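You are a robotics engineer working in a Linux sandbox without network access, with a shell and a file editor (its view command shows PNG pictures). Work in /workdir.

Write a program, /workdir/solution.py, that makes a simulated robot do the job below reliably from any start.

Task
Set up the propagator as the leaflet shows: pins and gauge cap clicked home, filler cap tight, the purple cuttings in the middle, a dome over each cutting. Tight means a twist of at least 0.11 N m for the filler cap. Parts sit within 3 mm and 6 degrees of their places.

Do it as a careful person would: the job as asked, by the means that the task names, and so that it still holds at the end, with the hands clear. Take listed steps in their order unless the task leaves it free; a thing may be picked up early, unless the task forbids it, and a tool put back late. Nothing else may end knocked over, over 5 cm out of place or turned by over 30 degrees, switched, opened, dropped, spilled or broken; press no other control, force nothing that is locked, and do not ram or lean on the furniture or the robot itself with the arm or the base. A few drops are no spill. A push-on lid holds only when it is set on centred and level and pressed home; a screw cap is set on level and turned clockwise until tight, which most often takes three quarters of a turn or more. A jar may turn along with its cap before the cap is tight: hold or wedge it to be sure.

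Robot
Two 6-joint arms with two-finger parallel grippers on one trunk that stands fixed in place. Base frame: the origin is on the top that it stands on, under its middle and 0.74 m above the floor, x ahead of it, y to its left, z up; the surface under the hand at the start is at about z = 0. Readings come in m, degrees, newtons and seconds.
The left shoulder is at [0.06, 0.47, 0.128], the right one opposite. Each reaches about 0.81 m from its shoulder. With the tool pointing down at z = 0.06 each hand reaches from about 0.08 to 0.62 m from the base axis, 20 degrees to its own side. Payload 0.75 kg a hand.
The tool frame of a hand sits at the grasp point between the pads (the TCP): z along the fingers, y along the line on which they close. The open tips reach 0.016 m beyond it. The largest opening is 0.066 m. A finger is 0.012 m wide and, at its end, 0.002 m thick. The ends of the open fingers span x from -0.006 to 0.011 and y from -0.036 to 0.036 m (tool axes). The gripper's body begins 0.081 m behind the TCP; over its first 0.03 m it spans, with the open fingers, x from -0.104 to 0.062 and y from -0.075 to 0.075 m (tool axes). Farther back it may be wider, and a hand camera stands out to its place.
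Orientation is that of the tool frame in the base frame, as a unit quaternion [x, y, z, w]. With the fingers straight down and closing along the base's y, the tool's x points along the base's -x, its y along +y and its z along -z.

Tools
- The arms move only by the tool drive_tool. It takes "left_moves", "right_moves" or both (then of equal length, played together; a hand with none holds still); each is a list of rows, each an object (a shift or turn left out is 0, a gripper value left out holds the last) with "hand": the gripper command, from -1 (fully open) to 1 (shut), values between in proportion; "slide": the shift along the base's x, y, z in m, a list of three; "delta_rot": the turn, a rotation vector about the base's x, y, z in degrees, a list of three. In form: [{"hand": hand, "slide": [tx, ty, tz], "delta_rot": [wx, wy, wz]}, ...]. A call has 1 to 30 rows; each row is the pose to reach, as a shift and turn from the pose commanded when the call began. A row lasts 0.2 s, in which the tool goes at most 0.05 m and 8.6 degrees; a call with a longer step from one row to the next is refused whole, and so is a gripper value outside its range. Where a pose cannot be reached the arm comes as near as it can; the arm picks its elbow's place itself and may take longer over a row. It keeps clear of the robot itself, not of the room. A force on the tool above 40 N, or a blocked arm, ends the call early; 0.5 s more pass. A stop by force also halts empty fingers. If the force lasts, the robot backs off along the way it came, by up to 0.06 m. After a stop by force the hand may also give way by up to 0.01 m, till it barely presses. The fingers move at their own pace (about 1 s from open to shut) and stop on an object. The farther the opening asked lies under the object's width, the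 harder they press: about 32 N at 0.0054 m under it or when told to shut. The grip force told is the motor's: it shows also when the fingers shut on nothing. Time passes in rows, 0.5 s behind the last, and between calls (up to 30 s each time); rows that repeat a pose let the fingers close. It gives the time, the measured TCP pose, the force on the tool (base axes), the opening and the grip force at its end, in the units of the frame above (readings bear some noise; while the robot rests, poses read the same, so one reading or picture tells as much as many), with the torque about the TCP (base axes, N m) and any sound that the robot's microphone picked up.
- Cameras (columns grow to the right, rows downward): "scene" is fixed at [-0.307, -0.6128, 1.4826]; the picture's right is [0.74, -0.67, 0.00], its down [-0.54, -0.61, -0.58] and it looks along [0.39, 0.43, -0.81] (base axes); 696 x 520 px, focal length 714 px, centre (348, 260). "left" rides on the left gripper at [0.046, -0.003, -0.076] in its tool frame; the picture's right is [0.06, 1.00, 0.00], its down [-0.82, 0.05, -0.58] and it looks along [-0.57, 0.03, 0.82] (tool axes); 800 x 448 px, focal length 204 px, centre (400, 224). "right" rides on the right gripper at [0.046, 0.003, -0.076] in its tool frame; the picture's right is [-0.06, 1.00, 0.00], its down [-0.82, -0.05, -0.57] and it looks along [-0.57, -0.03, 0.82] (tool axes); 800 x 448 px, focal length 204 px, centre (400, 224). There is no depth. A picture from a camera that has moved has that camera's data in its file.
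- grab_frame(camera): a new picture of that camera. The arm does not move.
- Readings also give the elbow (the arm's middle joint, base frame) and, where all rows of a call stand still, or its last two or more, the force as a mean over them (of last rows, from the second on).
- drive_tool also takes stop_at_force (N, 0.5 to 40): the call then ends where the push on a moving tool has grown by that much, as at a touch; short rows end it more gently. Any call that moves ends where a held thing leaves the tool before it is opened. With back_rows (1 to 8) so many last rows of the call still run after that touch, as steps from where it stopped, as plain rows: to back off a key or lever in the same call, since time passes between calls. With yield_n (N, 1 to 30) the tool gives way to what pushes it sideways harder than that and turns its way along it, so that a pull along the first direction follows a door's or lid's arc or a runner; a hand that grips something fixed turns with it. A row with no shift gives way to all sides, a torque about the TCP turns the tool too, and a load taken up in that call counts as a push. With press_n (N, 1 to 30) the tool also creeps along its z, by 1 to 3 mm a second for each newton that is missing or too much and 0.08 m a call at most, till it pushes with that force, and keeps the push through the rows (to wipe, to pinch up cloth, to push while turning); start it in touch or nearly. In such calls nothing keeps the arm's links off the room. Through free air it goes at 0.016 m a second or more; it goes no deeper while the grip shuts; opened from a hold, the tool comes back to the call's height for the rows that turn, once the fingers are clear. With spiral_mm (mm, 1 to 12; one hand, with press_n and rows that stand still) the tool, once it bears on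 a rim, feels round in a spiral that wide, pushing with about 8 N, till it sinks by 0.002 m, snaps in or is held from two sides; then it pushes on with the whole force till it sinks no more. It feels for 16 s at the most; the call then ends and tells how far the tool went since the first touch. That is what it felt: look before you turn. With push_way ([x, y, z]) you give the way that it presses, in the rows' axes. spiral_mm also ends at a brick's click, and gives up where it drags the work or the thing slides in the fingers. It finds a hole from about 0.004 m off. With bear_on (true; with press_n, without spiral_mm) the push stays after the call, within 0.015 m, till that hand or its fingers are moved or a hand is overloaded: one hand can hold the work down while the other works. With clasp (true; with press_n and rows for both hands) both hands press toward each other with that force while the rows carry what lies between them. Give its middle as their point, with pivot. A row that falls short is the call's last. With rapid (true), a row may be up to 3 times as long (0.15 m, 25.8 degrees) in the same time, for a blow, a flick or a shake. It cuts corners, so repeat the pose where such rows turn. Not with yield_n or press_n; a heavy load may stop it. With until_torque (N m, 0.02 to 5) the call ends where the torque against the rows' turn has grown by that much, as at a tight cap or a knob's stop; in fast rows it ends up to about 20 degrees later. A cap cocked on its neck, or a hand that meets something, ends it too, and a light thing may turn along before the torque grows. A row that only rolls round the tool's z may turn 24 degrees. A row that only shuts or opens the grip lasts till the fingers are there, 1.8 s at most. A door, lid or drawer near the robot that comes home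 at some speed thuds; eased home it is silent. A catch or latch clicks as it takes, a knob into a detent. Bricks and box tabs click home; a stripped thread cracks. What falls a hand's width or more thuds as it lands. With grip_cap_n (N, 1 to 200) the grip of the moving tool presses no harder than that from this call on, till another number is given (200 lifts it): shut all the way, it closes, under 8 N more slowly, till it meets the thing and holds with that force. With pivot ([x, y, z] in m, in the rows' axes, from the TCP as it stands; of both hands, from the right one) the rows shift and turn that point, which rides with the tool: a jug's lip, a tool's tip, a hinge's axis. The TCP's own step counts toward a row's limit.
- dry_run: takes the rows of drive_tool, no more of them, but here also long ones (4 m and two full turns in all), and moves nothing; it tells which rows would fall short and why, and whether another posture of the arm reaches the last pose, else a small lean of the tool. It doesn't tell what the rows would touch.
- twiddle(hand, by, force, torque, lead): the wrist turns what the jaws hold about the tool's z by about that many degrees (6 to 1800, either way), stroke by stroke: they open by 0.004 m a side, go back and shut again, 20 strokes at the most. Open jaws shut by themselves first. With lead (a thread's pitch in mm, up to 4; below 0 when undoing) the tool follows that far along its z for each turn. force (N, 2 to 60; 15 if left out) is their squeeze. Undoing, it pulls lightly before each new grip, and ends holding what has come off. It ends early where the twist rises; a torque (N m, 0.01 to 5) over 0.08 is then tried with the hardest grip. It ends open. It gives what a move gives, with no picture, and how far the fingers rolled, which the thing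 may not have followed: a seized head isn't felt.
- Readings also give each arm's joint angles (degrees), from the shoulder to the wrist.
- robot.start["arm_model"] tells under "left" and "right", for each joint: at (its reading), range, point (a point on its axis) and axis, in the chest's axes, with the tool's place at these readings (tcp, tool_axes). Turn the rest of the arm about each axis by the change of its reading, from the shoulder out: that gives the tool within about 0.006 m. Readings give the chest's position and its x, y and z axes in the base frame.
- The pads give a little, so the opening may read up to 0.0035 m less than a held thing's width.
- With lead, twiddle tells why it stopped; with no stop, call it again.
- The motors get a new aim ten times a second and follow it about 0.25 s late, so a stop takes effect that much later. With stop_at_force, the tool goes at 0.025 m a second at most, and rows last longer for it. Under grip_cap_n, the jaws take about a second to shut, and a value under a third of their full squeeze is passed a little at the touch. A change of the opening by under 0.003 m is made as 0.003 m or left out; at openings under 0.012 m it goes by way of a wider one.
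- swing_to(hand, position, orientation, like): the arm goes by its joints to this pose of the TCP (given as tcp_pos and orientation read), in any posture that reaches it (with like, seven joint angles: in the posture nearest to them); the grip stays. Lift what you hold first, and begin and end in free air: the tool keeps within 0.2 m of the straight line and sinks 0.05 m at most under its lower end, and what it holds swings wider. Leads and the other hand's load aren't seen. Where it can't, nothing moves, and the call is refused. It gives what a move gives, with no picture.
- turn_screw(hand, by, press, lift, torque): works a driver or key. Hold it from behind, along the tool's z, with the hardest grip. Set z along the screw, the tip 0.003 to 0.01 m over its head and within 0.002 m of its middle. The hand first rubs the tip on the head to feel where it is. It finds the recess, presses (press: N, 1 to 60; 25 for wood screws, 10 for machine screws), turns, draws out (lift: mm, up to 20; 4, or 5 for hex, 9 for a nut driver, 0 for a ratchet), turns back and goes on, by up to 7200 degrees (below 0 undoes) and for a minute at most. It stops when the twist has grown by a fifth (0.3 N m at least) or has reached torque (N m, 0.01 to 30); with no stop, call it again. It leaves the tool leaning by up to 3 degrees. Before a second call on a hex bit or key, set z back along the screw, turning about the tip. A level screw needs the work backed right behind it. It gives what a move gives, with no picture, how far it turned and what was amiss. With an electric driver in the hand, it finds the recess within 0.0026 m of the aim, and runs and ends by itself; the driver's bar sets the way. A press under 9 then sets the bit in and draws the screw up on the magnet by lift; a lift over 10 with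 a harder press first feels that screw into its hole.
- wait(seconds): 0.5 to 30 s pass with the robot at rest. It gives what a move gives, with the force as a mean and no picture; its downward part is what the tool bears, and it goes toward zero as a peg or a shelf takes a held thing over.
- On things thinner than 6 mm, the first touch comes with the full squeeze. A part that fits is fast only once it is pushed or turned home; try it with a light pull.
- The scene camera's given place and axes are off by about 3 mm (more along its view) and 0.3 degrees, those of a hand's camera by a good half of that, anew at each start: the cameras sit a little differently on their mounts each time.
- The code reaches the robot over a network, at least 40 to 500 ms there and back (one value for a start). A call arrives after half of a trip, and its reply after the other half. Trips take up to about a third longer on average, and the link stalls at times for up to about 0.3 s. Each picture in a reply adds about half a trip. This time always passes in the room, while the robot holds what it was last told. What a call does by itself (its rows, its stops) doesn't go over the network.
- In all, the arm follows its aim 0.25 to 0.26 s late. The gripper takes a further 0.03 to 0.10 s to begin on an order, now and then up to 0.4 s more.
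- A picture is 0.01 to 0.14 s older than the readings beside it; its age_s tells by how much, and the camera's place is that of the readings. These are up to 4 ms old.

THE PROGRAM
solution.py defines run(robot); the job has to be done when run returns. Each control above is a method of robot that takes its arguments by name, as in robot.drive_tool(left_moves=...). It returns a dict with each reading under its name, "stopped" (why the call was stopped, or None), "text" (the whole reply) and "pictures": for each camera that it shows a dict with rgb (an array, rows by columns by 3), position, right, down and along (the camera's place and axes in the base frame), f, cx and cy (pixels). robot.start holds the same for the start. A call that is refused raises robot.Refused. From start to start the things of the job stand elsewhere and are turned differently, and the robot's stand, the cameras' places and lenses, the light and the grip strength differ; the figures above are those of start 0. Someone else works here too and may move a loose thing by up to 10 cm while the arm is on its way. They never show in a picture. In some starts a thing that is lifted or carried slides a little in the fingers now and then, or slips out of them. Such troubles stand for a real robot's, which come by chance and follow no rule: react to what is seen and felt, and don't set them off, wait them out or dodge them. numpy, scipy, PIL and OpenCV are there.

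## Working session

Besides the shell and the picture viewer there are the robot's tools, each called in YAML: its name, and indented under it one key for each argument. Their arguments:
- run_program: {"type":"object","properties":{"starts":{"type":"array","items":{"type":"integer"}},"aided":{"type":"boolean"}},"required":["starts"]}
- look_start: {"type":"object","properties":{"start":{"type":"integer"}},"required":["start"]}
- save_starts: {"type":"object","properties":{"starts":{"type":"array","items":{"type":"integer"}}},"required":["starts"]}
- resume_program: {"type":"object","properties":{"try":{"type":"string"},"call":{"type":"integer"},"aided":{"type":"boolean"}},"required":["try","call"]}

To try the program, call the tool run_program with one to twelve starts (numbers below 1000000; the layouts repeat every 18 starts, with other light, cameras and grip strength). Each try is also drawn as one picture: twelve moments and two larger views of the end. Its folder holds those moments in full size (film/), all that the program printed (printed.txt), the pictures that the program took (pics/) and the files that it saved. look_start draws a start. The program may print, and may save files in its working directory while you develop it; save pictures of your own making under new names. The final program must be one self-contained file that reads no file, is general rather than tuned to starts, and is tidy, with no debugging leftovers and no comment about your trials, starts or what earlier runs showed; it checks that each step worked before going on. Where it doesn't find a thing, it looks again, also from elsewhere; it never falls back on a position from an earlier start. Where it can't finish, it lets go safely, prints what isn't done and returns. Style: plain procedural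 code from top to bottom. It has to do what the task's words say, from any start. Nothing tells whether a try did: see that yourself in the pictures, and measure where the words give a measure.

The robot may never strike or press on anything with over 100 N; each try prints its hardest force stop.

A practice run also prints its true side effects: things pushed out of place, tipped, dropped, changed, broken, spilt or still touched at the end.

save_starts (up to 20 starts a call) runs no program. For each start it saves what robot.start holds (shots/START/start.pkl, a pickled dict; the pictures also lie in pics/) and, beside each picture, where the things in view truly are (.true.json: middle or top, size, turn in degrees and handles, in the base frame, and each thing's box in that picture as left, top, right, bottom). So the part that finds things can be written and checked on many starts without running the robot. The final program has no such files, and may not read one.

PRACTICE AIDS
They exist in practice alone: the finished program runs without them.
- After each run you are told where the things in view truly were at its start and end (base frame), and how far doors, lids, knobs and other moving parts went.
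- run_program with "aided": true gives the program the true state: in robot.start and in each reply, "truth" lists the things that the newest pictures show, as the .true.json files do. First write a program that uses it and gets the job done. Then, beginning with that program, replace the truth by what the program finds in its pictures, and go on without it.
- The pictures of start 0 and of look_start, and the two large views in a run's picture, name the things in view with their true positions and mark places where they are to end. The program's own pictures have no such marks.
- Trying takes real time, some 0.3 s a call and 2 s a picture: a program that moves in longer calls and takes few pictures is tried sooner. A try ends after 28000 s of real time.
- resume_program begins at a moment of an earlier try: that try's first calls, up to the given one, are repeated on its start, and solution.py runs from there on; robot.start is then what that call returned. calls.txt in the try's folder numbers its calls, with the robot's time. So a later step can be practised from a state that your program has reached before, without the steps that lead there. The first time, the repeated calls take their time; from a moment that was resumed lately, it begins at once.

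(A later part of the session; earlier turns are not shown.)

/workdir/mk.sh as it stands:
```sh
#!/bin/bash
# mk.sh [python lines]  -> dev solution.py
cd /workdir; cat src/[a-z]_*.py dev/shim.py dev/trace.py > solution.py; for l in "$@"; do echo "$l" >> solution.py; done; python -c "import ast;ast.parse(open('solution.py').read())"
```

```bash
cd /workdir && cat src/d_move.py src/e_plan.py
```

```text
# ---------------------------------------------------------------- moving

REACH = 0.59
COMPLIANCE = np.array([0, 0.2, 0.11, 0.7, 0.7, 0]) * DEG


class Setback(Exception):
    """A step did not work out."""


def require(condition, trouble):
    if not condition:
        raise Setback(trouble)


def call(name, **arguments):
    reply = getattr(world['robot'], name)(**arguments)
    if 'left_tcp_pos' in reply:
        world['reply'] = reply
    world['snapped'] |= any(sound in str(reply.get('heard')) for sound in ('snap', 'click'))
    return reply


def look(hand):
    reply = call('wait', seconds=0.5)
    view = make_view(hand, call('grab_frame', camera=hand)['pictures'][hand], reply)
    begin_view(view)
    return view


def grip(hand, width, force=200):
    """Open or shut the fingers, and return their opening."""
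    rows = [{'hand': float(np.clip(1 - 2 * width / MAX_OPENING, -1, 1))}] * 3
    return call('drive_tool', grip_cap_n=force, **{hand + '_moves': rows})[hand + '_width']


def softness(hand, joints):
    """How far the soft joints sag from their aim, and how far friction holds them back to either side of that."""
    load = chain(hand, joints)[3]
    return (np.array([0, 0.16 + 0.172 * load[1], 0.1 * load[2], 0.7 * load[3], 0.7 * load[4], 0]) * DEG,
            np.array([0.12, 0.4 + 0.109 * abs(load[1]), 0.3, 0.14, 0.22, 0.15]) * DEG)


def joints_at(hand, tool):
    """The joint readings at which the tool truly has this pose, or None."""
    joints = joints_for(hand, nudged(tool, -arm_values(hand, SLOP)))
    return None if joints is None else joints - joint_error(hand, joints)


def regain_aim(hand):
    """After a stop, or a call that moves by itself: make the arm's present pose its known aim."""
    joints = read_joints(hand, world['reply'])
    aim = chain(hand, joints - softness(hand, joints)[0])[0]
    world['arms'][hand] = {'aim': aim, 'bias': np.zeros(6), 'sure': True}
    try:
        call('swing_to', hand=hand, position=aim[:3, 3].tolist(),
             orientation=Rotation.from_matrix(aim[:3, :3]).as_quat().tolist())
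    except world['robot'].Refused:
        world['arms'][hand]['sure'] = False


def rows_for(hand, aims):
    rows, last = [], np.zeros(3)
    for aim in aims:
        slide, rotation = np.split(twist_to(world['arms'][hand]['aim'], aim), 2)
        last = min(rotation, rotation - 2 * np.pi * unit(rotation), key=lambda vector: norm(vector - last))
        rows.append({'slide': slide.tolist(), 'delta_rot': (last / DEG).tolist()})
    return {hand + '_moves': rows}


def drive(hand, aims):
    for first in range(0, len(aims), 30):
        reply = call('drive_tool', **rows_for(hand, aims[first:first + 30]))
        world['arms'][hand]['aim'] = aims[first:first + 30][-1]
        if reply['stopped'] or 'out of reach' in reply['text']:
            regain_aim(hand)
            raise Setback(f'the {hand} arm did not get through')


def roll(hand, angle):
    """Turn the tool clockwise about its own axis, and return the torque that stands against it."""
    aim = world['arms'][hand]['aim']
    drive(hand, [aim @ pose(axes=turn(UP * share * angle)) for share in (0.3, 0.7, 1, 1, 1)])
    return world['reply'][hand + '_torque'][2]


def paced(hand, leg, step):
    """One set of joint angles for each row along a leg, slowing down at its end."""
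    tools = [chain(hand, joints)[0] for joints in leg]
    moves = np.array([twist_to(a, b) for a, b in zip(tools, tools[1:])])
    rows = np.cumsum(np.r_[0, np.maximum(norm(moves[:, :3], axis=1) / step, norm(moves[:, 3:], axis=1) / 0.12) + 1e-6])
    count = int(rows[-1]) + 1
    times = np.r_[np.arange(1, count), count - 0.45, count - 0.12, count] if count > 1 else np.ones(1)
    return np.column_stack([np.interp(times / count * rows[-1], rows, angles) for angles in np.transpose(leg)])


def follow(hand, legs, step=0.03, free=True):
    """Drive along legs of joint readings, aiming beyond them by the joints' sag and friction."""
    arm, last, way = world['arms'][hand], read_joints(hand, world['reply']), np.zeros(6)
    aims = [arm['aim']]
    for joints in np.vstack([paced(hand, leg, step) for leg in legs if len(leg) > 1]):
        way, last = np.clip(way + (joints - last) / (0.1 * DEG), -1, 1), joints
        sag, friction = softness(hand, joints)
        start = aims[-1]
        move = twist_to(start, chain(hand, joints - sag + friction * way - arm['bias'])[0])
        count = int(max(norm(move[:3]) / 0.045, norm(move[3:]) / 0.14)) + 1
        aims += [nudged(start, move * (k + 1) / count) for k in range(count)]
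    drive(hand, aims[1:] + aims[-1:])
    if free:
        arm['bias'] += 0.4 * np.clip(read_joints(hand, world['reply']) - last, -0.01, 0.01)


def within_reach(hand, tool):
    """The pose, drawn level towards the shoulder as far as the arm needs."""
    wrist = tool[:3, 3] - HAND_LENGTH * tool[:3, 2] - SHOULDER[hand]
    span = np.sqrt(max(REACH ** 2 - wrist[2] ** 2, 0))
    return shifted(tool, wrist * [1, 1, 0] * min(0, span / norm(wrist[:2]) - 1))


def straight(hand, start, end):
    """A leg of joint readings that takes the tool along a straight line."""
    move = twist_to(start, end)
    shares = np.linspace(0, 1, int(norm(move[:3]) / 0.01 + norm(move[3:]) / 0.1) + 2)
    leg = [joints_at(hand, within_reach(hand, nudged(start, move * share))) for share in shares]
    require(all(joints is not None for joints in leg), f'the {hand} arm cannot reach its way')
    return np.clip(np.unwrap(leg, axis=0), *JOINT_RANGE)


def move(hand, tool, step=0.015, free=True):
    """Go straight to a pose, and return what is left of the way."""
    follow(hand, [straight(hand, tool_pose(hand), tool)], step, free)
    return tool[:3, 3] - tool_pose(hand)[:3, 3]


def settle(hand, tool, within, heights=(0, 0, 0)):
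    """Go to a pose by way of these heights over it (mm), until the tool is close enough to its line."""
    for height in heights:
        if norm(move(hand, shifted(tool, UP * height * MM)) * [1, 1, 0.5]) < within and height < 3:
            break


def push(hand, tool, force):
    """Aim so far beyond a pose that the soft joints push straight down there with about this force."""
    joints = joints_at(hand, tool)
    read, points, lines, _ = chain(hand, joints)
    give = COMPLIANCE * jacobian(points, lines, read[:3, 3])[2] * force
    follow(hand, [np.array([read_joints(hand, world['reply']), joints - give])], 0.06, free=False)


def rise(hand, by, step=0.015):
    move(hand, shifted(tool_pose(hand), UP * by), step)


# ---------------------------------------------------------------- planning grasps and ways

PINCH = np.array([3.5, 0, 10]) * MM
TIP = 15.6 * MM
SPARE_OPENING = 14 * MM
# For each kind: the height of the grip on it and its width there (mm), and the squeeze (N).
HOLD = {'deck': (12.5, 19.5, 200), 'pin': (29.5, 16.4, 200), 'filler cap': (13, 31.1, 200), 'tube': (60, 22.5, 20),
        'float': (79, 8.4, 20), 'gauge cap': (42, 21.4, 20), 'pot': (37, 38.6, 15), 'cutting': (44.5, 29.5, 6),
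        'dome': (89, 13.5, 15)}
# How far above its final place each kind is lined up before it goes in, once or twice (mm).
GAPS = {'deck': [12], 'pin': [26], 'filler cap': [15], 'tube': [56], 'float': [74], 'gauge cap': [30, 12], 'pot': [30],
        'cutting': [42], 'dome': [78, 16]}
# Slim parts are measured poorly by a camera that looks along them.
SLIM = ('pin', 'tube', 'float', 'gauge cap')
LEANS = (0, 15, -15, 30, -30, 42, -42, 50, -50, 90, -90)
MARGINS = np.array([0, 2, 4, 7, 10, 15, 20]) * MM
# The gripper behind the fingers, as boxes in the tool's axes: x from and to, half width, z from and to (mm).
GRIPPER_BOXES = [(-22, 24, 76, -105, -78), (-35, 35, 32, -235, -88), (20, 63, 12, -93, -71), (-105, -30, 27, -142, -97)]
PARKING = {'left': pose([0.3, 0.58, 0.26], tool_axes(0)), 'right': pose([0.3, -0.47, 0.26], tool_axes(0))}


def gripper_points(opening):
    points = []
    for z in np.r_[15.6:-24:-4, -24:-82:-8]:
        low, high, inner, outer = (np.interp(-z, (-15.6, 39, 54, 82), values) for values in (
            (-1, -22, -27, -15), (8, 21, 28.5, 22), (0, 6, 7.6, 8), (2, 19.7, 23.5, 24)))
        points += [[x, side * (y + opening / MM / 2), z] for x in np.linspace(low, high, 4) for y in (inner, outer)
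                   for side in (-1, 1)]
    for x0, x1, half, z0, z1 in GRIPPER_BOXES:
        counts = np.array([x1 - x0, 2 * half, z1 - z0]) // 14 + 2
        grid = np.indices(counts).reshape(3, -1).T / (counts - 1)
        points += list([x0, -half, z0] + grid[(grid % 1 == 0).any(1)] * [x1 - x0, 2 * half, z1 - z0])
    return np.array(points) * MM


def cells(points):
    return (np.clip(np.round((points[..., 0] - TABLE_X[0]) / CELL).astype(int), 0, len(TABLE_X) - 1),
            np.clip(np.round((points[..., 1] - TABLE_Y[0]) / CELL).astype(int), 0, len(TABLE_Y) - 1))


def height_maps(without=None):
    """The heights of everything on the table, widened by each of the margins."""
    heights = world['room'].astype(np.float32)
    for part in world['parts']:
        if part is without or part['hand']:
            continue
        own, frame = np.zeros_like(heights), part_pose(part)
        for solid in SOLIDS[part['kind']] + CLEAR_SOLIDS.get(part['kind'], []):
            points = apply(frame, solid_points(solid))
            outline = cv2.convexHull(np.column_stack(cells(points)[::-1]).astype(np.int32))
            if solid[0] != 'hole':
                own = np.maximum(own, cv2.fillConvexPoly(np.zeros_like(own), outline, float(points[:, 2].max())))
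            elif part['kind'] == 'trough':
                cv2.fillConvexPoly(own, outline, float(points[:, 2].min()))
        heights = np.maximum(heights, own)
    discs = [np.hypot(*np.ogrid[-n:n + 1, -n:n + 1]) <= n + 0.3 for n in np.round(MARGINS / CELL).astype(int)]
    return np.array([cv2.dilate(heights, disc.astype(np.uint8)) for disc in discs])


def clearance(maps, points, slack=1.0):
    """The widest margin that these points keep; below zero, how deep they would be in something."""
    rows, columns = cells(points)
    depth = (maps[:, rows, columns] + MARGINS[:, None] * slack - points[:, 2]).max(1)
    return MARGINS[depth <= 0].max() if depth[0] <= 0 else -depth[0]


def comfortable(joints):
    return (joints is not None and (abs(joints - JOINT_RANGE.mean(0)) < np.ptp(JOINT_RANGE, axis=0) / 2 - 5 * DEG).all()
            and joints[2] > 39 * DEG and abs(joints[3]) < 100 * DEG and joints[4] > 15 * DEG)


def route(hand, goal):
    """Legs of joint readings to a pose: straight up, across at the lowest clear height, and straight down."""
    start, maps = tool_pose(hand), height_maps()
    held = [part for part in world['parts'] if part['hand'] == hand]
    points = np.vstack([gripper_points(world['reply'][hand + '_width'])]
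                       + [apply(own_pose(part), hull_points(part['kind'])) for part in held])
    near = norm(twist_to(start, goal) * [1, 1, 0, 0.1, 0.1, 0.1]) < 0.02
    best = -np.inf, None
    for height in np.arange(0.02 if held or near else 0.135, 0.32, 0.015):
        up, down = (straight(hand, tool, shifted(tool, UP * max(height - tool[2, 3], 0))) for tool in (start, goal))
        across = np.linspace(up[-1], down[-1], int(abs(up[-1] - down[-1]).max() / 0.04) + 2)
        room = min(clearance(maps, apply(true_tool(hand, joints), points)) for joints in across)
        if room > best[0]:
            best = room, [leg for leg in (up, across, down[::-1]) if abs(leg[0] - leg[-1]).max() > 1e-4]
        if room >= (4 * MM if near else 15 * MM):
            break
    return best[1]


def can_go(hand, goal):
    """Whether the arm would get to a pose without meeting the robot's own body."""
    joints = np.vstack([leg[np.linspace(0, len(leg) - 1, 9).astype(int)] for leg in route(hand, goal)] or [[]])
    if not joints.size:
        return True
    try:
        return 'short' not in call('dry_run', **rows_for(hand, [chain(hand, row)[0] for row in joints]))['text']
    except world['robot'].Refused:
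        return False


def travel(hand, goal):
    legs = route(hand, goal)
    if legs:
        follow(hand, legs)
    if not world['arms'][hand]['sure']:
        regain_aim(hand)
        move(hand, goal)


def make_way_for(hand):
    other = HANDS[hand == 'left']
    if norm(tool_pose(other)[:3, 3] - PARKING[other][:3, 3]) > 0.05:
        travel(other, PARKING[other])


def squared(part):
    """The part's pose, turned about its axis so that its y is level when it lies and its x is ahead when it stands."""
    frame = part_pose(part)
    if part['kind'] == 'deck':
        return frame
    axis = frame[:3, 2]
    side = unit(np.cross(axis, [1, 0, 0]) if axis[2] > 0.85 else np.cross(UP, axis))
    return pose(frame[:3, 3], np.column_stack([np.cross(side, axis), side, axis]))


def grasp(kind, yaw, lean):
    """The tool's pose in the frame of the part that it holds."""
    pinch = PINCH * [0.3 if kind == 'filler cap' else 1, 1, 1]
    return pose(UP * HOLD[kind][0] * MM, tool_axes(yaw, lean)) @ pose(-pinch)


def ways_to_hold(kind, frame, maps, lift, yaws=None):
    """For each (hand, lean): the grasps on a part at this pose with their costs, the cheapest first."""
    points = gripper_points(HOLD[kind][1] * MM + SPARE_OPENING)
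    slack = ramp(points[:, 2], 0.0, -0.05)
    yaws = yaws or ((90, -90) if kind == 'deck' else range(-180, 180, 15) if frame[2, 2] > 0.85 else (0, 180))
    ways = {}
    for lean in (0,) if kind in ('deck', 'filler cap') else LEANS:
        for yaw in yaws:
            tool = frame @ grasp(kind, yaw, lean)
            if tool[2, 2] > -0.6:
                continue
            room = clearance(maps, apply(tool, points), slack)
            cost = np.interp(room / MM, (-30, -0.1, 0, 2, 4, 7, 10, 15), (60, 20, 12, 6, 3, 1.2, 0.5, 0))
            cost += (np.arccos(-tool[2, 2]) / (40 * DEG)) ** 2 + 1.5 * (kind in SLIM and -90 < lean < -20)
            for hand in HANDS:
                low, high = (joints_for(hand, shifted(tool, UP * height)) for height in (0, lift))
                if comfortable(low) and comfortable(high) and (kind != 'filler cap' or low[5] < 70 * DEG):
                    strain = ramp(low[4], 40 * DEG, 15 * DEG) + 2 * ramp(high[2], 55 * DEG, 39 * DEG) + 0.1 * abs(low[5])
                    style = hand, yaw if kind == 'deck' else lean
                    ways.setdefault(style, []).append((cost + strain, yaw, lean))
    return {style: sorted(found) for style, found in ways.items()}


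def cheapest(takes, puts):
    return min([(takes[style][0][0] + puts[style][0][0], style) for style in takes if takes[style] and puts.get(style)],
               default=(np.inf, None))


def resting_places(part, maps):
    """Poses on free spots of the table, where a part can wait for another grasp."""
    kind, frame = part['kind'], part_pose(part)
    tilt = 0 if frame[2, 2] > 0.85 else TILTS[kind][-1]
    free = ndimage.distance_transform_edt(maps[0] < 1 * MM) * CELL
    reach = np.hypot(TABLE_X[:, None] - SHOULDER['left'][0], abs(TABLE_Y) + SHOULDER['left'][1])
    merit = np.minimum(free, 0.07) - 0.25 * np.maximum(reach - 0.56, 0)
    merit[(free < (HEIGHT[kind] / 2 if tilt else RADIUS[kind]) + 10 * MM)] = -1
    merit[(TABLE_X < 0.09) | (TABLE_X > 0.48)] = merit[:, (TABLE_Y < -0.2) | (TABLE_Y > 0.55)] = -1
    places = []
    for _ in range(6):
        i, j = np.unravel_index(merit.argmax(), merit.shape)
        if merit[i, j] > -1:
            places += [resting(kind, tilt, yaw * DEG, (TABLE_X[i], TABLE_Y[j])) for yaw in range(0, 360 if tilt else 1, 30)]
        merit[np.hypot(TABLE_X[:, None] - TABLE_X[i], TABLE_Y - TABLE_Y[j]) < 0.05] = -1
    return [shifted(place, -UP * place[2, 3] * (not tilt)) for place in places]


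def plan_transfer(part, goal):
    """How to move a part: (hand, grasp, the tool's pose for setting it down, a resting place or None for the goal)."""
    kind, frame, maps = part['kind'], squared(part), height_maps(part)
    takes = ways_to_hold(kind, frame, maps, 0.07 if kind == 'cutting' else 0.04)
    puts = ways_to_hold(kind, goal, maps, (GAPS[kind][0] + 5) * MM, (45, -135) if kind == 'filler cap' else None)
    targets = [(0.0, None, puts)]
    stable = kind != 'deck' and (kind != 'float' or frame[2, 2] < 0.85)
    for _ in range(60):
        if stable and len(targets) == 1 and cheapest(takes, puts)[0] > 4:
            for place in resting_places(part, maps):
                ways = ways_to_hold(kind, place, maps, 0.04)
                targets.append((3 + cheapest(ways, puts)[0], place, ways))
        extra, place, ways = min(targets, key=lambda target: target[0] + cheapest(takes, target[2])[0])
        cost, style = cheapest(takes, ways)
        if not extra + cost < 50:
            break
        hand = style[0]
        make_way_for(hand)
        take = grasp(kind, *takes[style][0][1:])
        put = (goal if place is None else place) @ grasp(kind, *ways[style][0][1:])
        if not can_go(hand, frame @ take):
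            takes[style].pop(0)
        elif not can_go(hand, put):
            ways[style].pop(0)
        else:
            return hand, take, put, place
    raise Setback(f'there is no clear grasp on the {kind}')
```

```bash
cd /workdir && cat src/f_job.py
```

```text
# ---------------------------------------------------------------- looking round

# The tool's x, y, z, yaw and lean for a round of pictures of the whole table.
SURVEY = {
    'right': [(0.25, 0, 0.22, 90, 15), (0.3, -0.05, 0.2, 45, 20), (0.27, -0.05, 0.24, 0, 0), (0.15, -0.14, 0.22, 0, -10),
              (0.12, -0.22, 0.18, 75, 0), (0.18, -0.2, 0.2, 120, 0), (0.33, -0.25, 0.2, 90, 0), (0.48, -0.2, 0.19, 150, 0),
              (0.42, -0.08, 0.2, 70, 15), (0.38, -0.14, 0.2, 0, 0), (0.46, -0.2, 0.2, 0, 15), (0.42, -0.3, 0.2, -20, 10)],
    'left': [(0.27, 0.2, 0.2, 0, 0), (0.16, 0.2, 0.22, 0, -10), (0.2, 0.17, 0.2, -90, 0), (0.32, 0.1, 0.18, -60, 15),
             (0.38, 0.2, 0.22, 0, 0), (0.46, 0.22, 0.2, 0, 15), (0.36, 0.3, 0.2, -100, 0), (0.1, 0.2, 0.18, 0, 0),
             (0.14, 0.24, 0.18, -180, 0), (0.26, 0.33, 0.18, -140, -10), (0.3, 0.45, 0.22, -90, 0),
             (0.28, 0.6, 0.18, -90, 0), (0.45, 0.6, 0.18, -90, 0), (0.43, 0.5, 0.22, 0, 0), (0.28, 0.52, 0.22, 0, 0),
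             (0.35, 0.5, 0.2, 80, 0)]}


def pictures_from(hand, tools):
    views = []
    make_way_for(hand)
    grip(hand, MAX_OPENING)
    for tool in tools:
        while clearance(height_maps(), apply(tool, gripper_points(MAX_OPENING))) < 20 * MM and tool[2, 3] < 0.3:
            tool = shifted(tool, UP * 0.02)
        try:
            travel(hand, tool)
        except Setback:
            pass
        views.append(look(hand))
    return views


def survey(turned=0):
    return [view for hand, stations in SURVEY.items() for view in pictures_from(
        hand, [pose((x, y, z), tool_axes(yaw + turned, lean)) for x, y, z, yaw, lean in stations])]


def look_around(spot):
    """Pictures of one spot from several sides."""
    hand = min(HANDS, key=lambda hand: norm(spot - SHOULDER[hand]))
    tools = [within_reach(hand, pose([*(spot - 0.05 * turn(UP * yaw * DEG)[:, 0])[:2], 0.17], tool_axes(yaw)))
             for yaw in range(-180, 180, 20)]
    tools = sorted([(joints_for(hand, tool)[5], k, tool) for k, tool in enumerate(tools)
                    if joints_for(hand, tool) is not None and abs(joints_for(hand, tool)[5]) < 150 * DEG
                    and norm(tool[:2, 3] - SHOULDER[hand][:2]) > 0.17 and norm(tool[:2, 3]) > 0.15])
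    return pictures_from(hand, [tool for _, _, tool in tools[::len(tools) // 4 + 1]]) if tools else []


def sight(view, part, *doubts, least=0.5):
    """Find a part in a view, allowing in turn for each of these doubts about its pose. The best fit is kept."""
    start, best = remember(), (least, None)
    for k, sigma in enumerate(doubts[:1] + doubts):
        loosen(part['slots'], sigma)
        merit = (match(view, part, rough=k > 0) or 0) - 0.05 * k
        if merit > best[0]:
            best = merit, remember()
        recall(start)
        if best[0] > 0.9 - 0.05 * k:
            break
    if best[1]:
        recall(best[1])
    return bool(best[1])


def forget(part):
    world['parts'] = [other for other in world['parts'] if other is not part]


def still_there(part, views):
    nearest, memory = clearest_views(part, views, 3), remember()
    shares = [match(view, part, least=2) for view in nearest]
    recall(memory)
    shares = [share for share in shares if share is not None]
    return len(shares) < 2 or max(shares) > 0.35


def search(kind, suspect=None, turned=0):
    """Look again: round the last known place of a part that gave trouble, or else all over the table."""
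    spot = middle(suspect) if suspect else None
    views = look_around(spot) if suspect else survey(turned)
    for part in world['parts']:
        if part is suspect or not part['done'] and (not suspect or norm(middle(part) - spot) < 0.15) \
                and not still_there(part, views):
            forget(part)
    known = len(world['parts'])
    find_parts(views, missing_kinds(), spot, [(kind, part_pose(suspect), doubt(2, 2, 3, 3))] if suspect else [])
    for part in world['parts'][known:]:
        for view in clearest_views(part, views, 4):
            begin_view(view)
            match(view, part, (2, 1.5), least=0.5)
        around = np.hypot(TABLE_X[:, None] - middle(part)[0], TABLE_Y - middle(part)[1]) < RADIUS[part['kind']] + 15 * MM
        world['room'][around] = np.minimum(world['room'][around], RACK_HEIGHT * (part['kind'] in RACKED))


def find_base():
    """If the trough has been lost from sight: find it, or the deck on it, at its new place."""
    if world['base lost']:
        base = (placed('deck') + placed('trough'))[0]
        old, views = part_pose(base), look_around(middle(base))
        found = [try_sighting(*sighting, views) for sighting in sightings(views, [base['kind']], middle(base), old[2, 3])
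                 if sighting[1][:3, 0] @ old[:3, 0] > 0]
        quality, frame = max(found + [(0.0, old)], key=lambda entry: entry[0])
        require(quality > 0.3, 'the trough is not to be seen')
        set_part(base, frame, doubt(2, 0.05, 0.1, 1))
        watch_base(clearest_views(base, views, 1)[0])


# ---------------------------------------------------------------- taking and setting down

# For each kind (mm): how well it is lined up, how far above its final place it counts as in, and where it is let go.
FIT = {'deck': (1.0, 3.5, 0.5), 'pin': (0.6, 17.5, 9), 'filler cap': (0.7, 8, 3), 'tube': (0.6, 47, 1.5),
       'float': (0.8, 65, 2), 'gauge cap': (0.6, 6.5, 3), 'pot': (1.5, 6, 1), 'cutting': (1.5, 8, 3), 'dome': (0.9, 5.5, 1)}
# How far a part may be seen from its final place: sideways and upwards (mm), and in tilt (degrees).
LIMITS = np.array([2.5, 2.5, 5])
# The rise in torque over that of the free thread at which the filler cap counts as tight (N m).
TIGHT = 0.16


def placed(kind):
    return [part for part in world['parts'] if part['kind'] == kind and part['done']]


def site_pose(site):
    """Where the leaflet wants a part: on the trough for the deck, and on the deck for everything else."""
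    kind, along, height = site[:3]
    return part_pose(placed('trough' if kind == 'deck' else 'deck')[0]) @ pose([along * MM, 0, height * MM])


def watch_base(view):
    """Measure the trough again, or the deck once that is on it; all that is in place goes along with it."""
    base = (placed('deck') + placed('trough'))[0]
    world['base lost'] = not sight(view, base, doubt(0.3, 0.05, 0.02, 0.1), doubt(5, 0.1, 0.05, 2),
                                   least=0.45 if base['kind'] == 'deck' else 0.6)
    require(not world['base lost'], 'the trough has moved')
    for part in world['parts']:
        if part['done'] and part is not base:
            frame = site_pose(part['site']) if 'site' in part else shifted(part_pose(base), -UP * base['site'][2] * MM)
            set_part(part, frame, doubt(0.5, 0.5, 0.5, 1))


def grip_doubt(part, across, along, pivot):
    """How a held part may be off: across the pads and along its own axis (mm), and pivoted between them (degrees)."""
    held = own_pose(part)
    turns = jacobian(apply(held, UP * HOLD[part['kind']][0] * MM), np.eye(3), held[:3, 3])
    shifts = np.column_stack([np.diag([across, across / 3, across]), held[:3, 2] * along]) * MM
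    return np.hstack([np.vstack([shifts, 0 * shifts]), turns * [across * 0.7, pivot, across * 0.7] * DEG])


def sight_held(view, part):
    doubts = [grip_doubt(part, *sizes) for sizes in ((0.1, 0.1, 0.2), (0.7, 3, 6), (2, 6, 18))]
    return view['opening'] > HOLD[part['kind']][1] * MM / 2 and sight(view, part, *doubts, least=0.35)


def check_held(view, part):
    require(sight_held(view, part), f'the {part["kind"]} is not in the fingers')


def take_hold(hand, part, take):
    kind = part['kind']
    _, width, squeeze = HOLD[kind]
    tilted = part_pose(part)[2, 2] < 0.85
    doubts = [doubt(across, 0.05, 0.05, across * (2 if tilted else 0.3)) for across in (0.5, 4)]

    def tool():
        return squared(part) @ take

    hover = apply(part_pose(part), hull_points(kind))[:, 2].max() - apply(tool(), UP * TIP)[2] + 15 * MM
    grip(hand, width * MM + SPARE_OPENING)
    travel(hand, shifted(tool(), UP * hover))
    require(sight(look(hand), part, *doubts), f'the {kind} is not where it was')
    settle(hand, shifted(tool(), UP * (hover - 8 * MM)), 2 * MM, (0, 0))
    move(hand, tool(), 0.01)
    require(sight(look(hand), part, *doubts, least=0.4), f'the {kind} has moved')
    if norm(tool()[:3, 3] - tool_pose(hand)[:3, 3]) > 1.2 * MM:
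        settle(hand, tool(), 1.2 * MM)
    opening = grip(hand, 0, squeeze)
    require(-4.5 < opening / MM - width < 2.5, f'the fingers missed the {kind}')
    held = inverse(tool_pose(hand)) @ part_pose(part)
    part['origin'] = part_pose(part), tool_pose(hand)
    set_part(part, shifted(held, [0, -apply(held, UP * HOLD[kind][0] * MM)[1], 0]), np.zeros(6), hand)
    loosen(part['slots'], grip_doubt(part, 0.6, 0.3, 2))


def pick(hand, part, take):
    take_hold(hand, part, take)
    rise(hand, 0.04 if part['kind'] in RACKED and part_pose(part)[2, 2] > 0.85 else 0.025, 0.01)
    check_held(look(hand), part)


def holding_at(part, frame, axes):
    """The tool's pose, turned about like these axes, that brings a held part to this pose."""
    held = own_pose(part)
    if part['kind'] == 'deck':
        return frame @ inverse(held)
    axes = turn(np.cross(axes @ held[:3, 2], frame[:3, 2])) @ axes
    return pose(frame[:3, 3] - axes @ held[:3, 3], axes)


def let_go(hand, part, frame):
    kind = part['kind']
    grip(hand, HOLD[kind][1] * MM + SPARE_OPENING)
    set_part(part, frame, doubt(0.7, 0.5, 1, 0.5))
    rise(hand, apply(frame, hull_points(kind))[:, 2].max() - apply(tool_pose(hand), UP * TIP)[2] + 30 * MM, 0.01)


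def set_aside(hand, part, place, put):
    """Set the held part down on the table, or back in its rack."""
    gap = 0.035 if part['kind'] in RACKED and place[2, 2] > 0.85 else 0.012
    travel(hand, shifted(holding_at(part, place, put[:3, :3]), UP * gap))
    sight_held(look(hand), part)
    put = holding_at(part, place, put[:3, :3])
    settle(hand, shifted(put, UP * (gap - 6 * MM)), 1 * MM)
    move(hand, put, 0.005, free=False)
    let_go(hand, part, place)


# ---------------------------------------------------------------- putting together

def watch_both(hand, part):
    view = look(hand)
    check_held(view, part)
    if placed('deck'):
        watch_base(view)


def is_in(part, site):
    off = inverse(site_pose(site)) @ part_pose(part)
    return norm(off[:2, 3]) < 3.5 * MM and off[2, 3] < FIT[part['kind']][1] * MM and off[2, 2] > np.cos(8 * DEG)


def line_up(hand, part, site, put, gap):
    """Hold the part this far over its final place, and correct by eye until it is in line."""
    within = FIT[part['kind']][0] * MM
    for attempt in range(5):
        watch_both(hand, part)
        tool = shifted(holding_at(part, site_pose(site), put[:3, :3]), UP * gap)
        off = shifted(site_pose(site), UP * gap)[:3, 3] - part_pose(part)[:3, 3]
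        turned = norm(twist_to(tool_pose(hand), tool)[3:]) / (0.5 if site[0] == 'deck' else 2)
        if norm(off[:2]) < within * (1 + 0.2 * attempt) and abs(off[2]) < 3.5 * MM and turned < DEG:
            return
        settle(hand, tool, 0.9 * within, (4, 2, 0.5, -1))


def lower(hand, part, site, put, gap):
    move(hand, shifted(holding_at(part, site_pose(site), put[:3, :3]), UP * gap), 0.006, free=False)


def insert(hand, part, site, put):
    """Bring the held part into its site, as far as it goes without force."""
    kind = part['kind']
    _, inside, release = np.array(FIT[kind]) * MM
    gaps = np.array(GAPS[kind]) * MM
    if kind == 'deck':
        travel(hand, shifted(put, UP * 0.08 - put[:3, 0] * 0.035))
        watch_base(look(hand))
    travel(hand, shifted(holding_at(part, site_pose(site), put[:3, :3]), UP * (gaps[0] + 8 * MM)))
    for gap in gaps[:-1]:
        line_up(hand, part, site, put, gap)
        lower(hand, part, site, put, gaps[-1] + 2 * MM)
    for _ in range(4):
        line_up(hand, part, site, put, gaps[-1])
        lower(hand, part, site, put, max(release, inside - 5 * MM))
        watch_both(hand, part)
        if is_in(part, site):
            if inside - 5 * MM > release:
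                lower(hand, part, site, put, release)
            return
        rise(hand, site_pose(site)[2, 3] + gaps[-1] + 2 * MM - part_pose(part)[2, 3], 0.01)
    raise Setback(f'the {kind} does not go in')


def screw_tight(hand, part, site):
    """Turn the cap down in quarter turns that keep clear of the pin, until the torque has risen well over the goal.
    A push from above holds the trough on the table."""
    home, torques = holding_at(part, site_pose(site), tool_pose(hand)[:3, :3]), []
    for _ in range(14):
        push(hand, shifted(home, UP * (tool_pose(hand)[2, 3] - home[2, 3] - 1 * MM)), 5)
        for _ in range(9):
            torques.append(roll(hand, 10 * DEG))
            if len(torques) > 1 and min(torques[-2:]) > np.clip(np.percentile(torques, 30), 0.05, 0.15) + TIGHT:
                return
        move(hand, tool_pose(hand), free=False)
        grip(hand, HOLD['filler cap'][1] * MM + 8 * MM)
        settle(hand, shifted(home, UP * max(tool_pose(hand)[2, 3] - home[2, 3], 0)), 1 * MM)
        require(grip(hand, 0) > 0.025, 'the filler cap has come off')
    let_go(hand, part, site_pose(site))
    raise Setback('the filler cap does not get tight')


def fingertips_over(part, last_hand):
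    """The hand and the tool's pose with which the shut fingertips rest on top of a part."""
    kind, maps = part['kind'], height_maps(part)
    top = shifted(squared(part), UP * (HEIGHT[kind] - HOLD[kind][0] * MM + TIP - PINCH[2]))
    ways = [(cost + abs(lean) / 15 + (hand != last_hand), hand, yaw, lean)
            for (hand, _), found in ways_to_hold(kind, top, maps, 0.02).items() for cost, yaw, lean in found[:2]]
    for _, hand, yaw, lean in sorted(ways):
        make_way_for(hand)
        if can_go(hand, top @ grasp(kind, yaw, lean)):
            return hand, top[:3, :3] @ tool_axes(yaw, lean)
    raise Setback(f'no hand gets to the {kind}')


def click_home(hand, part, site):
    """Push on the part's top with the shut fingertips, harder and harder until it snaps in."""
    hand, axes = fingertips_over(part, hand)

    def touching(frame):
        return pose(apply(frame, UP * HEIGHT[part['kind']]) - axes @ [PINCH[0], 0, TIP], axes)

    grip(hand, 0)
    travel(hand, shifted(touching(part_pose(part)), UP * 0.02))
    watch_base(look(hand))
    above = max(part_pose(part)[2, 3] - site_pose(site)[2, 3], 0) + 5 * MM
    settle(hand, shifted(touching(site_pose(site)), UP * above), 1 * MM, (3, 1.5, 0))
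    move(hand, touching(site_pose(site)), 0.004, free=False)
    try:
        for force in range(6, 40, 5):
            if not world['snapped']:
                push(hand, touching(site_pose(site)), force)
    except Setback:
        pass
    set_part(part, site_pose(site), doubt(0.7, 0.5, 1, 0.5))
    rise(hand, 0.03)
    return hand


def misfit(hand, part, site):
    """How far a part sits from its final place: sideways, upwards and in tilt."""
    grip(hand, MAX_OPENING)
    view = look(hand)
    if placed('deck'):
        watch_base(view)
    require(sight(view, part, doubt(0.3, 0.5, 0.3, 0.2), doubt(0.7, 4, 1.5, 0.5), doubt(4, 4, 5, 2), least=0.4),
            f'the {part["kind"]} is not in its place')
    off = inverse(site_pose(site)) @ part_pose(part)
    return np.array([norm(off[:2, 3]) / MM, off[2, 3] / MM, np.arccos(min(off[2, 2], 1)) / DEG])


def bring(part, site):
    """One go at a part. Returns whether it is in its place, or has only been set aside for another grasp."""
    kind, clicks = part['kind'], part['kind'] in ('pin', 'gauge cap')
    hand, take, put, place = plan_transfer(part, site_pose(site))
    if kind == 'filler cap' and is_in(part, site):
        take_hold(hand, part, inverse(squared(part)) @ put)
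    elif not (clicks and is_in(part, site)):
        pick(hand, part, take)
        if place is not None:
            set_aside(hand, part, place, put)
            return False
        world['snapped'] = False
        insert(hand, part, site, put)
    if kind == 'filler cap':
        screw_tight(hand, part, site)
    if part['hand']:
        let_go(hand, part, part_pose(part) if clicks else site_pose(site))
    for _ in range(2):
        if clicks and not world['snapped']:
            hand = click_home(hand, part, site)
    require((abs(misfit(hand, part, site)) < LIMITS).all(), f'the {kind} does not sit right')
    if clicks and not world['snapped']:
        print(f'the {kind} is pressed right down, but no snap was heard')
    return True


def free_hands():
    """Put back whatever is still held, and lift both hands clear."""
    for part in [part for part in world['parts'] if part['hand']]:
        hand = part['hand']
        try:
            require(world['reply'][hand + '_width'] > HOLD[part['kind']][1] * MM / 2, 'it has slipped out')
            set_aside(hand, part, *part['origin'])
        except Setback:
            set_part(part, part_pose(part), doubt(5, 5, 5, 5))
    for hand in HANDS:
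        if tool_pose(hand)[2, 3] < 0.2:
            grip(hand, min(world['reply'][hand + '_width'] + 8 * MM, MAX_OPENING))
            rise(hand, 0.06, 0.01)


def install(site):
    """Bring a part to its site, starting over after each setback. Returns whether it is there."""
    kind, suspect, searches = site[0], None, 0
    for _ in range(12):
        try:
            if suspect:
                free_hands()
                find_base()
                search(kind, suspect)
                suspect = None
            parts = [part for part in world['parts'] if part['kind'] == kind and not part['done']
                     and part['purple'] == ('purple' in site)]
            if not parts:
                if searches == 2:
                    break
                searches += 1
                search(kind, turned=25 * searches)
                continue
            suspect = min(parts, key=lambda part: norm(middle(part) - site_pose(site)[:3, 3]))
            if bring(suspect, site):
                suspect.update(done=True, site=site)
                return True
            suspect = None
        except Setback as trouble:
            print(f'{trouble}; trying again')
    return False


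# The leaflet's steps: the kind of part, its place along the deck and the height of its foot (mm).
SITES = ([('deck', 0, 52)] + [('pin', x, -6.2) for x in PIN_X]
         + [('filler cap', NECK_X, 15.5), ('tube', TUBE_X, -36.2), ('float', TUBE_X, -34.2), ('gauge cap', TUBE_X, 27.8)]
         + [('pot', x, -10.2) for x in POT_X]
         + [('cutting', x, -8.2, colour) for x, colour in zip(POT_X, ('green', 'purple', 'purple', 'green'))]
         + [('dome', x, 18.6) for x in POT_X])


def prepare(robot):
    reset_world()
    world.update(robot=robot, reply=robot.start, room=np.zeros((len(TABLE_X), len(TABLE_Y))), arms={}, snapped=False)
    world['base lost'] = False
    for hand in HANDS:
        regain_aim(hand)
    understand(survey())
    for part in world['parts']:
        part['done'] = part['kind'] == 'trough'


def assemble():
    for site in SITES:
        if not any(part.get('site') == site for part in world['parts']):
            require(install(site), f'the {site[0]} is not done')
    for hand in HANDS:
        make_way_for(hand)


def run(robot):
    prepare(robot)
    assemble()
```

```bash
cd /workdir; cat dev/shim.py dev/trace.py; cat o.sh; cat dev/show.py dev/E.py dev/sub.py; ls dev
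```

```text
# ======== dev shim
import pickle, time, traceback, os
LOG=[];OUT=[]
def say(*a): OUT.append(' '.join(str(np.round(x,2)) if isinstance(x,(np.ndarray,float)) else str(x) for x in a))
np.set_printoptions(suppress=True,linewidth=200)
_call=call
def call(name,**kw):
    r=_call(name,**kw)
    rr={k:v for k,v in r.items() if k!='pictures'}
    LOG.append((name,kw,rr))
    extra=[l for l in r['text'].split('\n') if l and not l.startswith(('time','left_','right_','chest','left joints','right joints','taken','every row is in','stops so far'))]
    if extra: say('   [%d %s]'%(CALL0+len(LOG)-1,name),' | '.join(extra)[:330])
    return r
CALL0=0
VIEWS=[]
def snapshot(): return pickle.dumps({k:v for k,v in world.items() if k not in('robot','cache','room','reply','views','maps')})
_look=look
def look(hand):
    v=_look(hand);close_view();v['n']=len(VIEWS);VIEWS.append([v,None,CALL0+len(LOG)-1]);return v
def close_view(): pass
_match=match
QUIET=[0]
def match(view,part=None,*a,**k):
    s=_match(view,part,*a,**k)
    if not QUIET[0] and 'n' in view and view['n']<len(VIEWS) and VIEWS[view['n']][0] is view: VIEWS[view['n']][1]=snapshot()
    return s
def quiet(name):
    f=globals()[name]
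    def g(*a,**k):
        QUIET[0]+=1;t=time.process_time()
        try: return f(*a,**k)
        finally: QUIET[0]-=1;say('cpu',name,time.process_time()-t) if not QUIET[0] else 0
    globals()[name]=g
for n in ('understand','find_parts'): quiet(n)
def checkpoint(tag):
    n=CALL0+len(LOG)-1;say('CHECKPOINT',tag,n)
    w={k:v for k,v in world.items() if k not in('robot','cache','reply','views','maps')};w['room']=None if w['room'] is None else (w['room']*1e3).astype(np.int16)
    CPS[n]=pickle.dumps(w)
CPS={}
def dump():
    vs=[(dict(v,rgb=cv2.imencode('.jpg',v['rgb'][:,:,::-1],[1,98,cv2.IMWRITE_JPEG_SAMPLING_FACTOR,cv2.IMWRITE_JPEG_SAMPLING_FACTOR_444])[1],free=cv2.imencode('.png',v['free'])[1]),s,n) for v,s,n in VIEWS]
    pickle.dump(dict(log=LOG,views=vs,cps=CPS,moves=MOVES),open('dev.pkl','wb'));open('out.txt','w').write('\n'.join(OUT)+'\n')
def pp(p):
    F=part_pose(p);return '%s@%s'%(p['kind'],np.round(middle(p)*1e3).astype(int))+(' ax%s'%np.round(F[:3,2],2) if F[2,2]<.99 else '')
def wrap(name,before=None,after=None):
    f=globals()[name]
    def g(*a,**k):
        if before: before(*a,**k)
        r=f(*a,**k)
        if after: after(r,*a,**k)
        return r
    globals()[name]=g
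def now(): return CALL0+len(LOG)-1
def toolstr(T): return 'yaw%d tilt%d'%(np.arctan2(-T[0,1],T[1,1])/DEG,np.arccos(-T[2,2])/DEG)
SH=[]
_m2=match
def match(view,part=None,*a,**k):
    s=_m2(view,part,*a,**k);SH.append(-1 if s is None else round(float(s),2));return s
def s0(view,part,*a,**k): SH.clear();s0.p=own_pose(part)
def s1(r,view,part,*a,**k):
    d=twist_to(s0.p,own_pose(part));VIEWS[view['n']][1]=snapshot()
    if VERBOSE or not r or max(SH)<.6 or norm(d[:3])>.0015 or norm(d[3:])>2*DEG: say('  v%d'%view['n'],'held' if part['hand'] else 'see',part['kind'],SH,'' if r else 'FAIL',np.round(d[:3]*1e3,1),np.round(d[3:]/DEG,1))
wrap('sight',s0,s1)
wrap('understand',None,lambda r,v:say('PARTS',*['%s q%.2f;'%(pp(p),p['quality']) for p in world['parts']],'MISSING',missing_kinds()))
wrap('end_share',None,lambda r,*a:say('end_share',r))
wrap('search',lambda *a,**k:say('SEARCH',now(),'v%d'%len(VIEWS),a[0],k),lambda r,*a,**k:say('  after search',[pp(p) for p in world['parts'] if p['kind']==a[0]],missing_kinds()))
wrap('plan_transfer',None,lambda r,p,g:say('PLAN',now(),'v%d'%len(VIEWS),pp(p),r[0],'take',toolstr(squared(p)@r[1]),'put',toolstr(r[2]),'via %s'%np.round(r[3][:3,3],3) if r[3] is not None else ''))
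wrap('grip',None,lambda r,h,w,*a:say('  shut',r*1e3,world['reply'][h+'_grip_force']) if w==0 else 0)
wrap('lower',None,lambda r,h,p,s,put,gap:say('  lower',gap*1e3,'off',(inverse(site_pose(s))@part_pose(p))[:3,3]*1e3))
wrap('line_up',None,lambda r,h,p,s,put,gap:say('  lined',now(),'v%d'%(len(VIEWS)-1),(inverse(site_pose(s))@part_pose(p))[:3,3]*1e3))
wrap('misfit',None,lambda r,h,p,s:say('  MISFIT',now(),'v%d'%(len(VIEWS)-1),p['kind'],r))
wrap('push',None,lambda r,h,t,f:say('  push',now(),f,world['reply'][h+'_wrist_force'],(tool_pose(h)[:3,3]-t[:3,3])*1e3,toolstr(tool_pose(h))))
wrap('install',lambda s:(checkpoint(s),say('== INSTALL',s)))
MOVES=[]
_print=print
def print(*a): say('!!',now(),'v%d'%(len(VIEWS)-1),*a);_print(*a)
TQ=[]
wrap('roll',None,lambda r,*a:TQ.append(r))
wrap('screw_tight',None,lambda r,*a:say('  screwed',len(TQ),np.round(np.percentile(TQ,30),2),TQ[-6:]))
RESUME=None
VERBOSE=0
STOP=None
def run(robot):
    global CALL0
    LOG.append(('start',{},{}));t=time.process_time()
    try:
        if RESUME:
            CALL0=RESUME[1];world.update(pickle.loads(pickle.load(open(glob.glob('/workdir/runs/%s*/dev.pkl'%RESUME[0])[0],'rb'))['cps'][CALL0]))
            world.update(robot=robot,reply=robot.start,cache={},snapped=False,room=world['room']*1e-3);world['base lost']=False;call('wait',seconds=.5)
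        else: prepare(robot)
        if STOP: del SITES[STOP:]
        assemble()
    except Exception: say(traceback.format_exc());_print(traceback.format_exc()[-120:])
    checkpoint('end');say('cpu',time.process_time()-t);dump()
import glob
#!/bin/bash
# o.sh RUN [first line] [count]
cat /workdir/runs/$1*/out.txt | grep -v "^PARTS\|^CHECK\|^cpu\|^end_sh\|^    \+[~^a-z]" | cut -c1-${W:-330} | tail -n +${2:-1} | head -${3:-110}
from E import *
# show.py RUN cols size  v[:kind[:radius_mm]] ...   (kind '-' = no overlay)
D=loaddev(sys.argv[1]);cols=int(sys.argv[2]);size=int(sys.argv[3]);ims=[]
for a in sys.argv[4:]:
    a=a.split(':');n=int(a[0]);v=D['views'][n][0];s=D['views'][n][1] or next((x[1] for x in D['views'][n::-1] if x[1]),None) or list(D['cps'].values())[0];restore(s)
    kinds=a[1].replace('_',' ').split(',') if len(a)>1 else [];C=camera_pose(v);T=true_tool(v['hand'],v['joints'])
    ps=[p for p in world['parts'] if p['kind'] in kinds and p['hand'] in(None,v['hand'])]
    if len(a)>2:
        c=project(v,C,apply(pose_in_view(([p for p in ps if p['hand']] or [min([p for p in ps if p['kind']==kinds[0]],key=lambda p:norm(middle(p)-T[:3,3]))])[0],v),[[0,0,float(a[3][1:] or 0)*MM]]) if len(a)>3 and a[3][0]=='f' else apply(T,[PINCH+[0,0,float(a[3])*MM if len(a)>3 else 0]]))[0][0];r=float(a[2]);W=H=size;S=size/2/r
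    else: c=np.array([400,224]);S=size/800;W,H=size,int(448*S)
    M=np.array([[S,0,W/2-S*c[0]],[0,S,H/2-S*c[1]]]);im=bright(cv2.warpAffine(v['rgb'],M,(W,H),flags=cv2.INTER_CUBIC),v)
    for p in ps:
        e=part_edges(p,v)
        if not len(e['pixels']): continue
        off,cl=edge_offsets(v,e,1.5)
        for u,o,k in zip(e['pixels'],off,cl): cv2.circle(im,tuple(np.round((u*S+M[:,2])*16).astype(int)),18,(0,255,0) if k>.5 and abs(o)<1 else (255,0,255),-1,cv2.LINE_AA,4)
    cv2.putText(im,a[0],(3,15),0,.5,(255,255,0));ims.append(im)
sheet(ims,cols,'/workdir/v/a.png')
import sys,os,time
from util import load,sheet,pickle,glob,json
for f in sorted(glob.glob('/workdir/src/[a-z]_*.py')): exec(compile(open(f).read(),f,'exec'))
np.set_printoptions(suppress=True,linewidth=200,precision=2)
def bright(im,v): return (255*np.clip(im/v['white']*.8,0,1)**.8).astype(np.uint8)
def overlay(view,edges,size=400,offs=None,box=None):
    u=edges['pixels']
    if len(u)==0: return np.zeros((size,size,3),np.uint8)
    c=(u.min(0)+u.max(0))/2;r=(u.max(0)-u.min(0)).max()/2+8
    if box is not None: c,r=box
    S=size/2/r;M=np.array([[S,0,size/2-S*c[0]],[0,S,size/2-S*c[1]]])
    im=bright(cv2.warpAffine(view['rgb'],M,(size,size),flags=cv2.INTER_CUBIC),view)
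    for k,(p,n,i) in enumerate(zip(u,edges['normals'],edges['inside'])):
        q=p*S+M[:,2];col=(255,255,0) if i=='' else (0,255,255) if i in('ring','clear') else (255,0,255)
        cv2.circle(im,tuple(np.round(q*16).astype(int)),20,col,-1,cv2.LINE_AA,4)
    return im
KIND={'propagator trough':'trough','propagator deck':'deck','wick pot':'pot','green cutting':'cutting','purple cutting':'cutting','plant dome':'dome','gauge tube':'tube','gauge float':'float'}
def truth_frame(t): return pose([*t['centre'][:2],t['foot_top_z'][0]],turn(UP*t['yaw']*DEG))
def lying(c,yaw,kind): 
    R=turn(UP*yaw*DEG)@turn([0,np.pi/2,0]);return pose(np.array([c[0],c[1],RADIUS[kind]])-R[:,2]*HEIGHT[kind]/2,R)
def views_of(run):
    L,P=load('/workdir/runs/'+run);return L,[make_view(p['cam'],p,p['state']) if p['cam']!='scene' else None for p in P]
def loadw(run):
    w,V,L=pickle.load(open('/tmp/w_%s.pkl'%run,'rb'));world.clear();world.update(w)
    T={}
    for n,kw,r in L:
        for t in r.get('truth') or []: T[(t['name'],tuple(t['centre']))]=t
    return V,L,list(T.values())
def crops(V,point,n=4,size=220,rad=.06,colour=None,part=None):
    point=np.array(point,float);out=[]
    c=[]
    for v in V:
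        C=camera_pose(v);u,d=project(v,C,point[None])
        if d[0]>.02 and sample(v['free'],u)[0]: c.append((norm(point-C[:3,3]),len(c),v,u[0],d[0]))
    for _,_,v,u,d in sorted(c)[:n]:
        r=rad*v['f']/d;S=size/2/r;M=np.array([[S,0,size/2-S*u[0]],[0,S,size/2-S*u[1]]])
        if part is not None: im=overlay(v,part_edges(part,v),size,box=(u,r))
        elif colour: im=np.dstack([(255*np.clip(cv2.warpAffine(likeness(v,colour),M,(size,size)),0,1)).astype(np.uint8)]*3)
        else: im=bright(cv2.warpAffine(v['rgb'],M,(size,size),flags=cv2.INTER_CUBIC),v)
        out.append(im)
    return out+[np.zeros((size,size,3),np.uint8)]*(n-len(out))
def loaddev(run):
    D=pickle.load(open(glob.glob('/workdir/runs/%s*/dev.pkl'%run)[0],'rb'))
    for v,s,n in D['views']: v['rgb']=cv2.imdecode(v['rgb'],1)[:,:,::-1].copy();v['free']=cv2.imdecode(v['free'],0)
    return D
def restore(s):
    world.clear();world.update(pickle.loads(s));world['cache']={}
    if world.get('room') is not None: world['room']=world['room']*1e-3
def sub(f,a,b,n=1):
    p='/workdir/src/'+f+'.py' if '/' not in f else f
    import glob
    if '/' not in f: p=glob.glob('/workdir/src/%s*.py'%f)[0]
    s=open(p).read();assert s.count(a)>=1,(f,a)
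    assert n!=1 or s.count(a)==1,('many',f,a)
    open(p,'w').write(s.replace(a,b))
def between(f,a,b,new):
    import glob
    p=glob.glob('/workdir/src/%s*.py'%f)[0];s=open(p).read();i=s.index(a);j=s.index(b,i) if b else len(s);open(p,'w').write(s[:i]+new+s[j:])
E.py
base0.py
ctl0.py
dims.json
dims.pkl
dims.py
expA.py
expB.py
expC.py
feat.py
fing.py
fit1.py
fr.py
fr2.py
fr3.py
geo0.py
kin.py
kin0.py
plot.py
s0.py
sfm.py
shim.py
show.py
sub.py
t1.py
t10.py
t11.py
t12.py
t13.py
t2.py
t3.py
t4.py
t5.py
t6.py
t7.py
t8.py
t9.py
trace.py
tx.py
util.py
x_cap.py
x_push.py
```

```bash
cd /workdir && grep CHECK runs/021*/out.txt; ./mk.sh "RESUME=('021_start0',355)" 'STOP=12'
```

```text
CHECKPOINT ('filler cap', -134, 15.5) 235
CHECKPOINT ('tube', 134, -36.2) 355
CHECKPOINT ('float', 134, -34.2) 429
CHECKPOINT end 695
```

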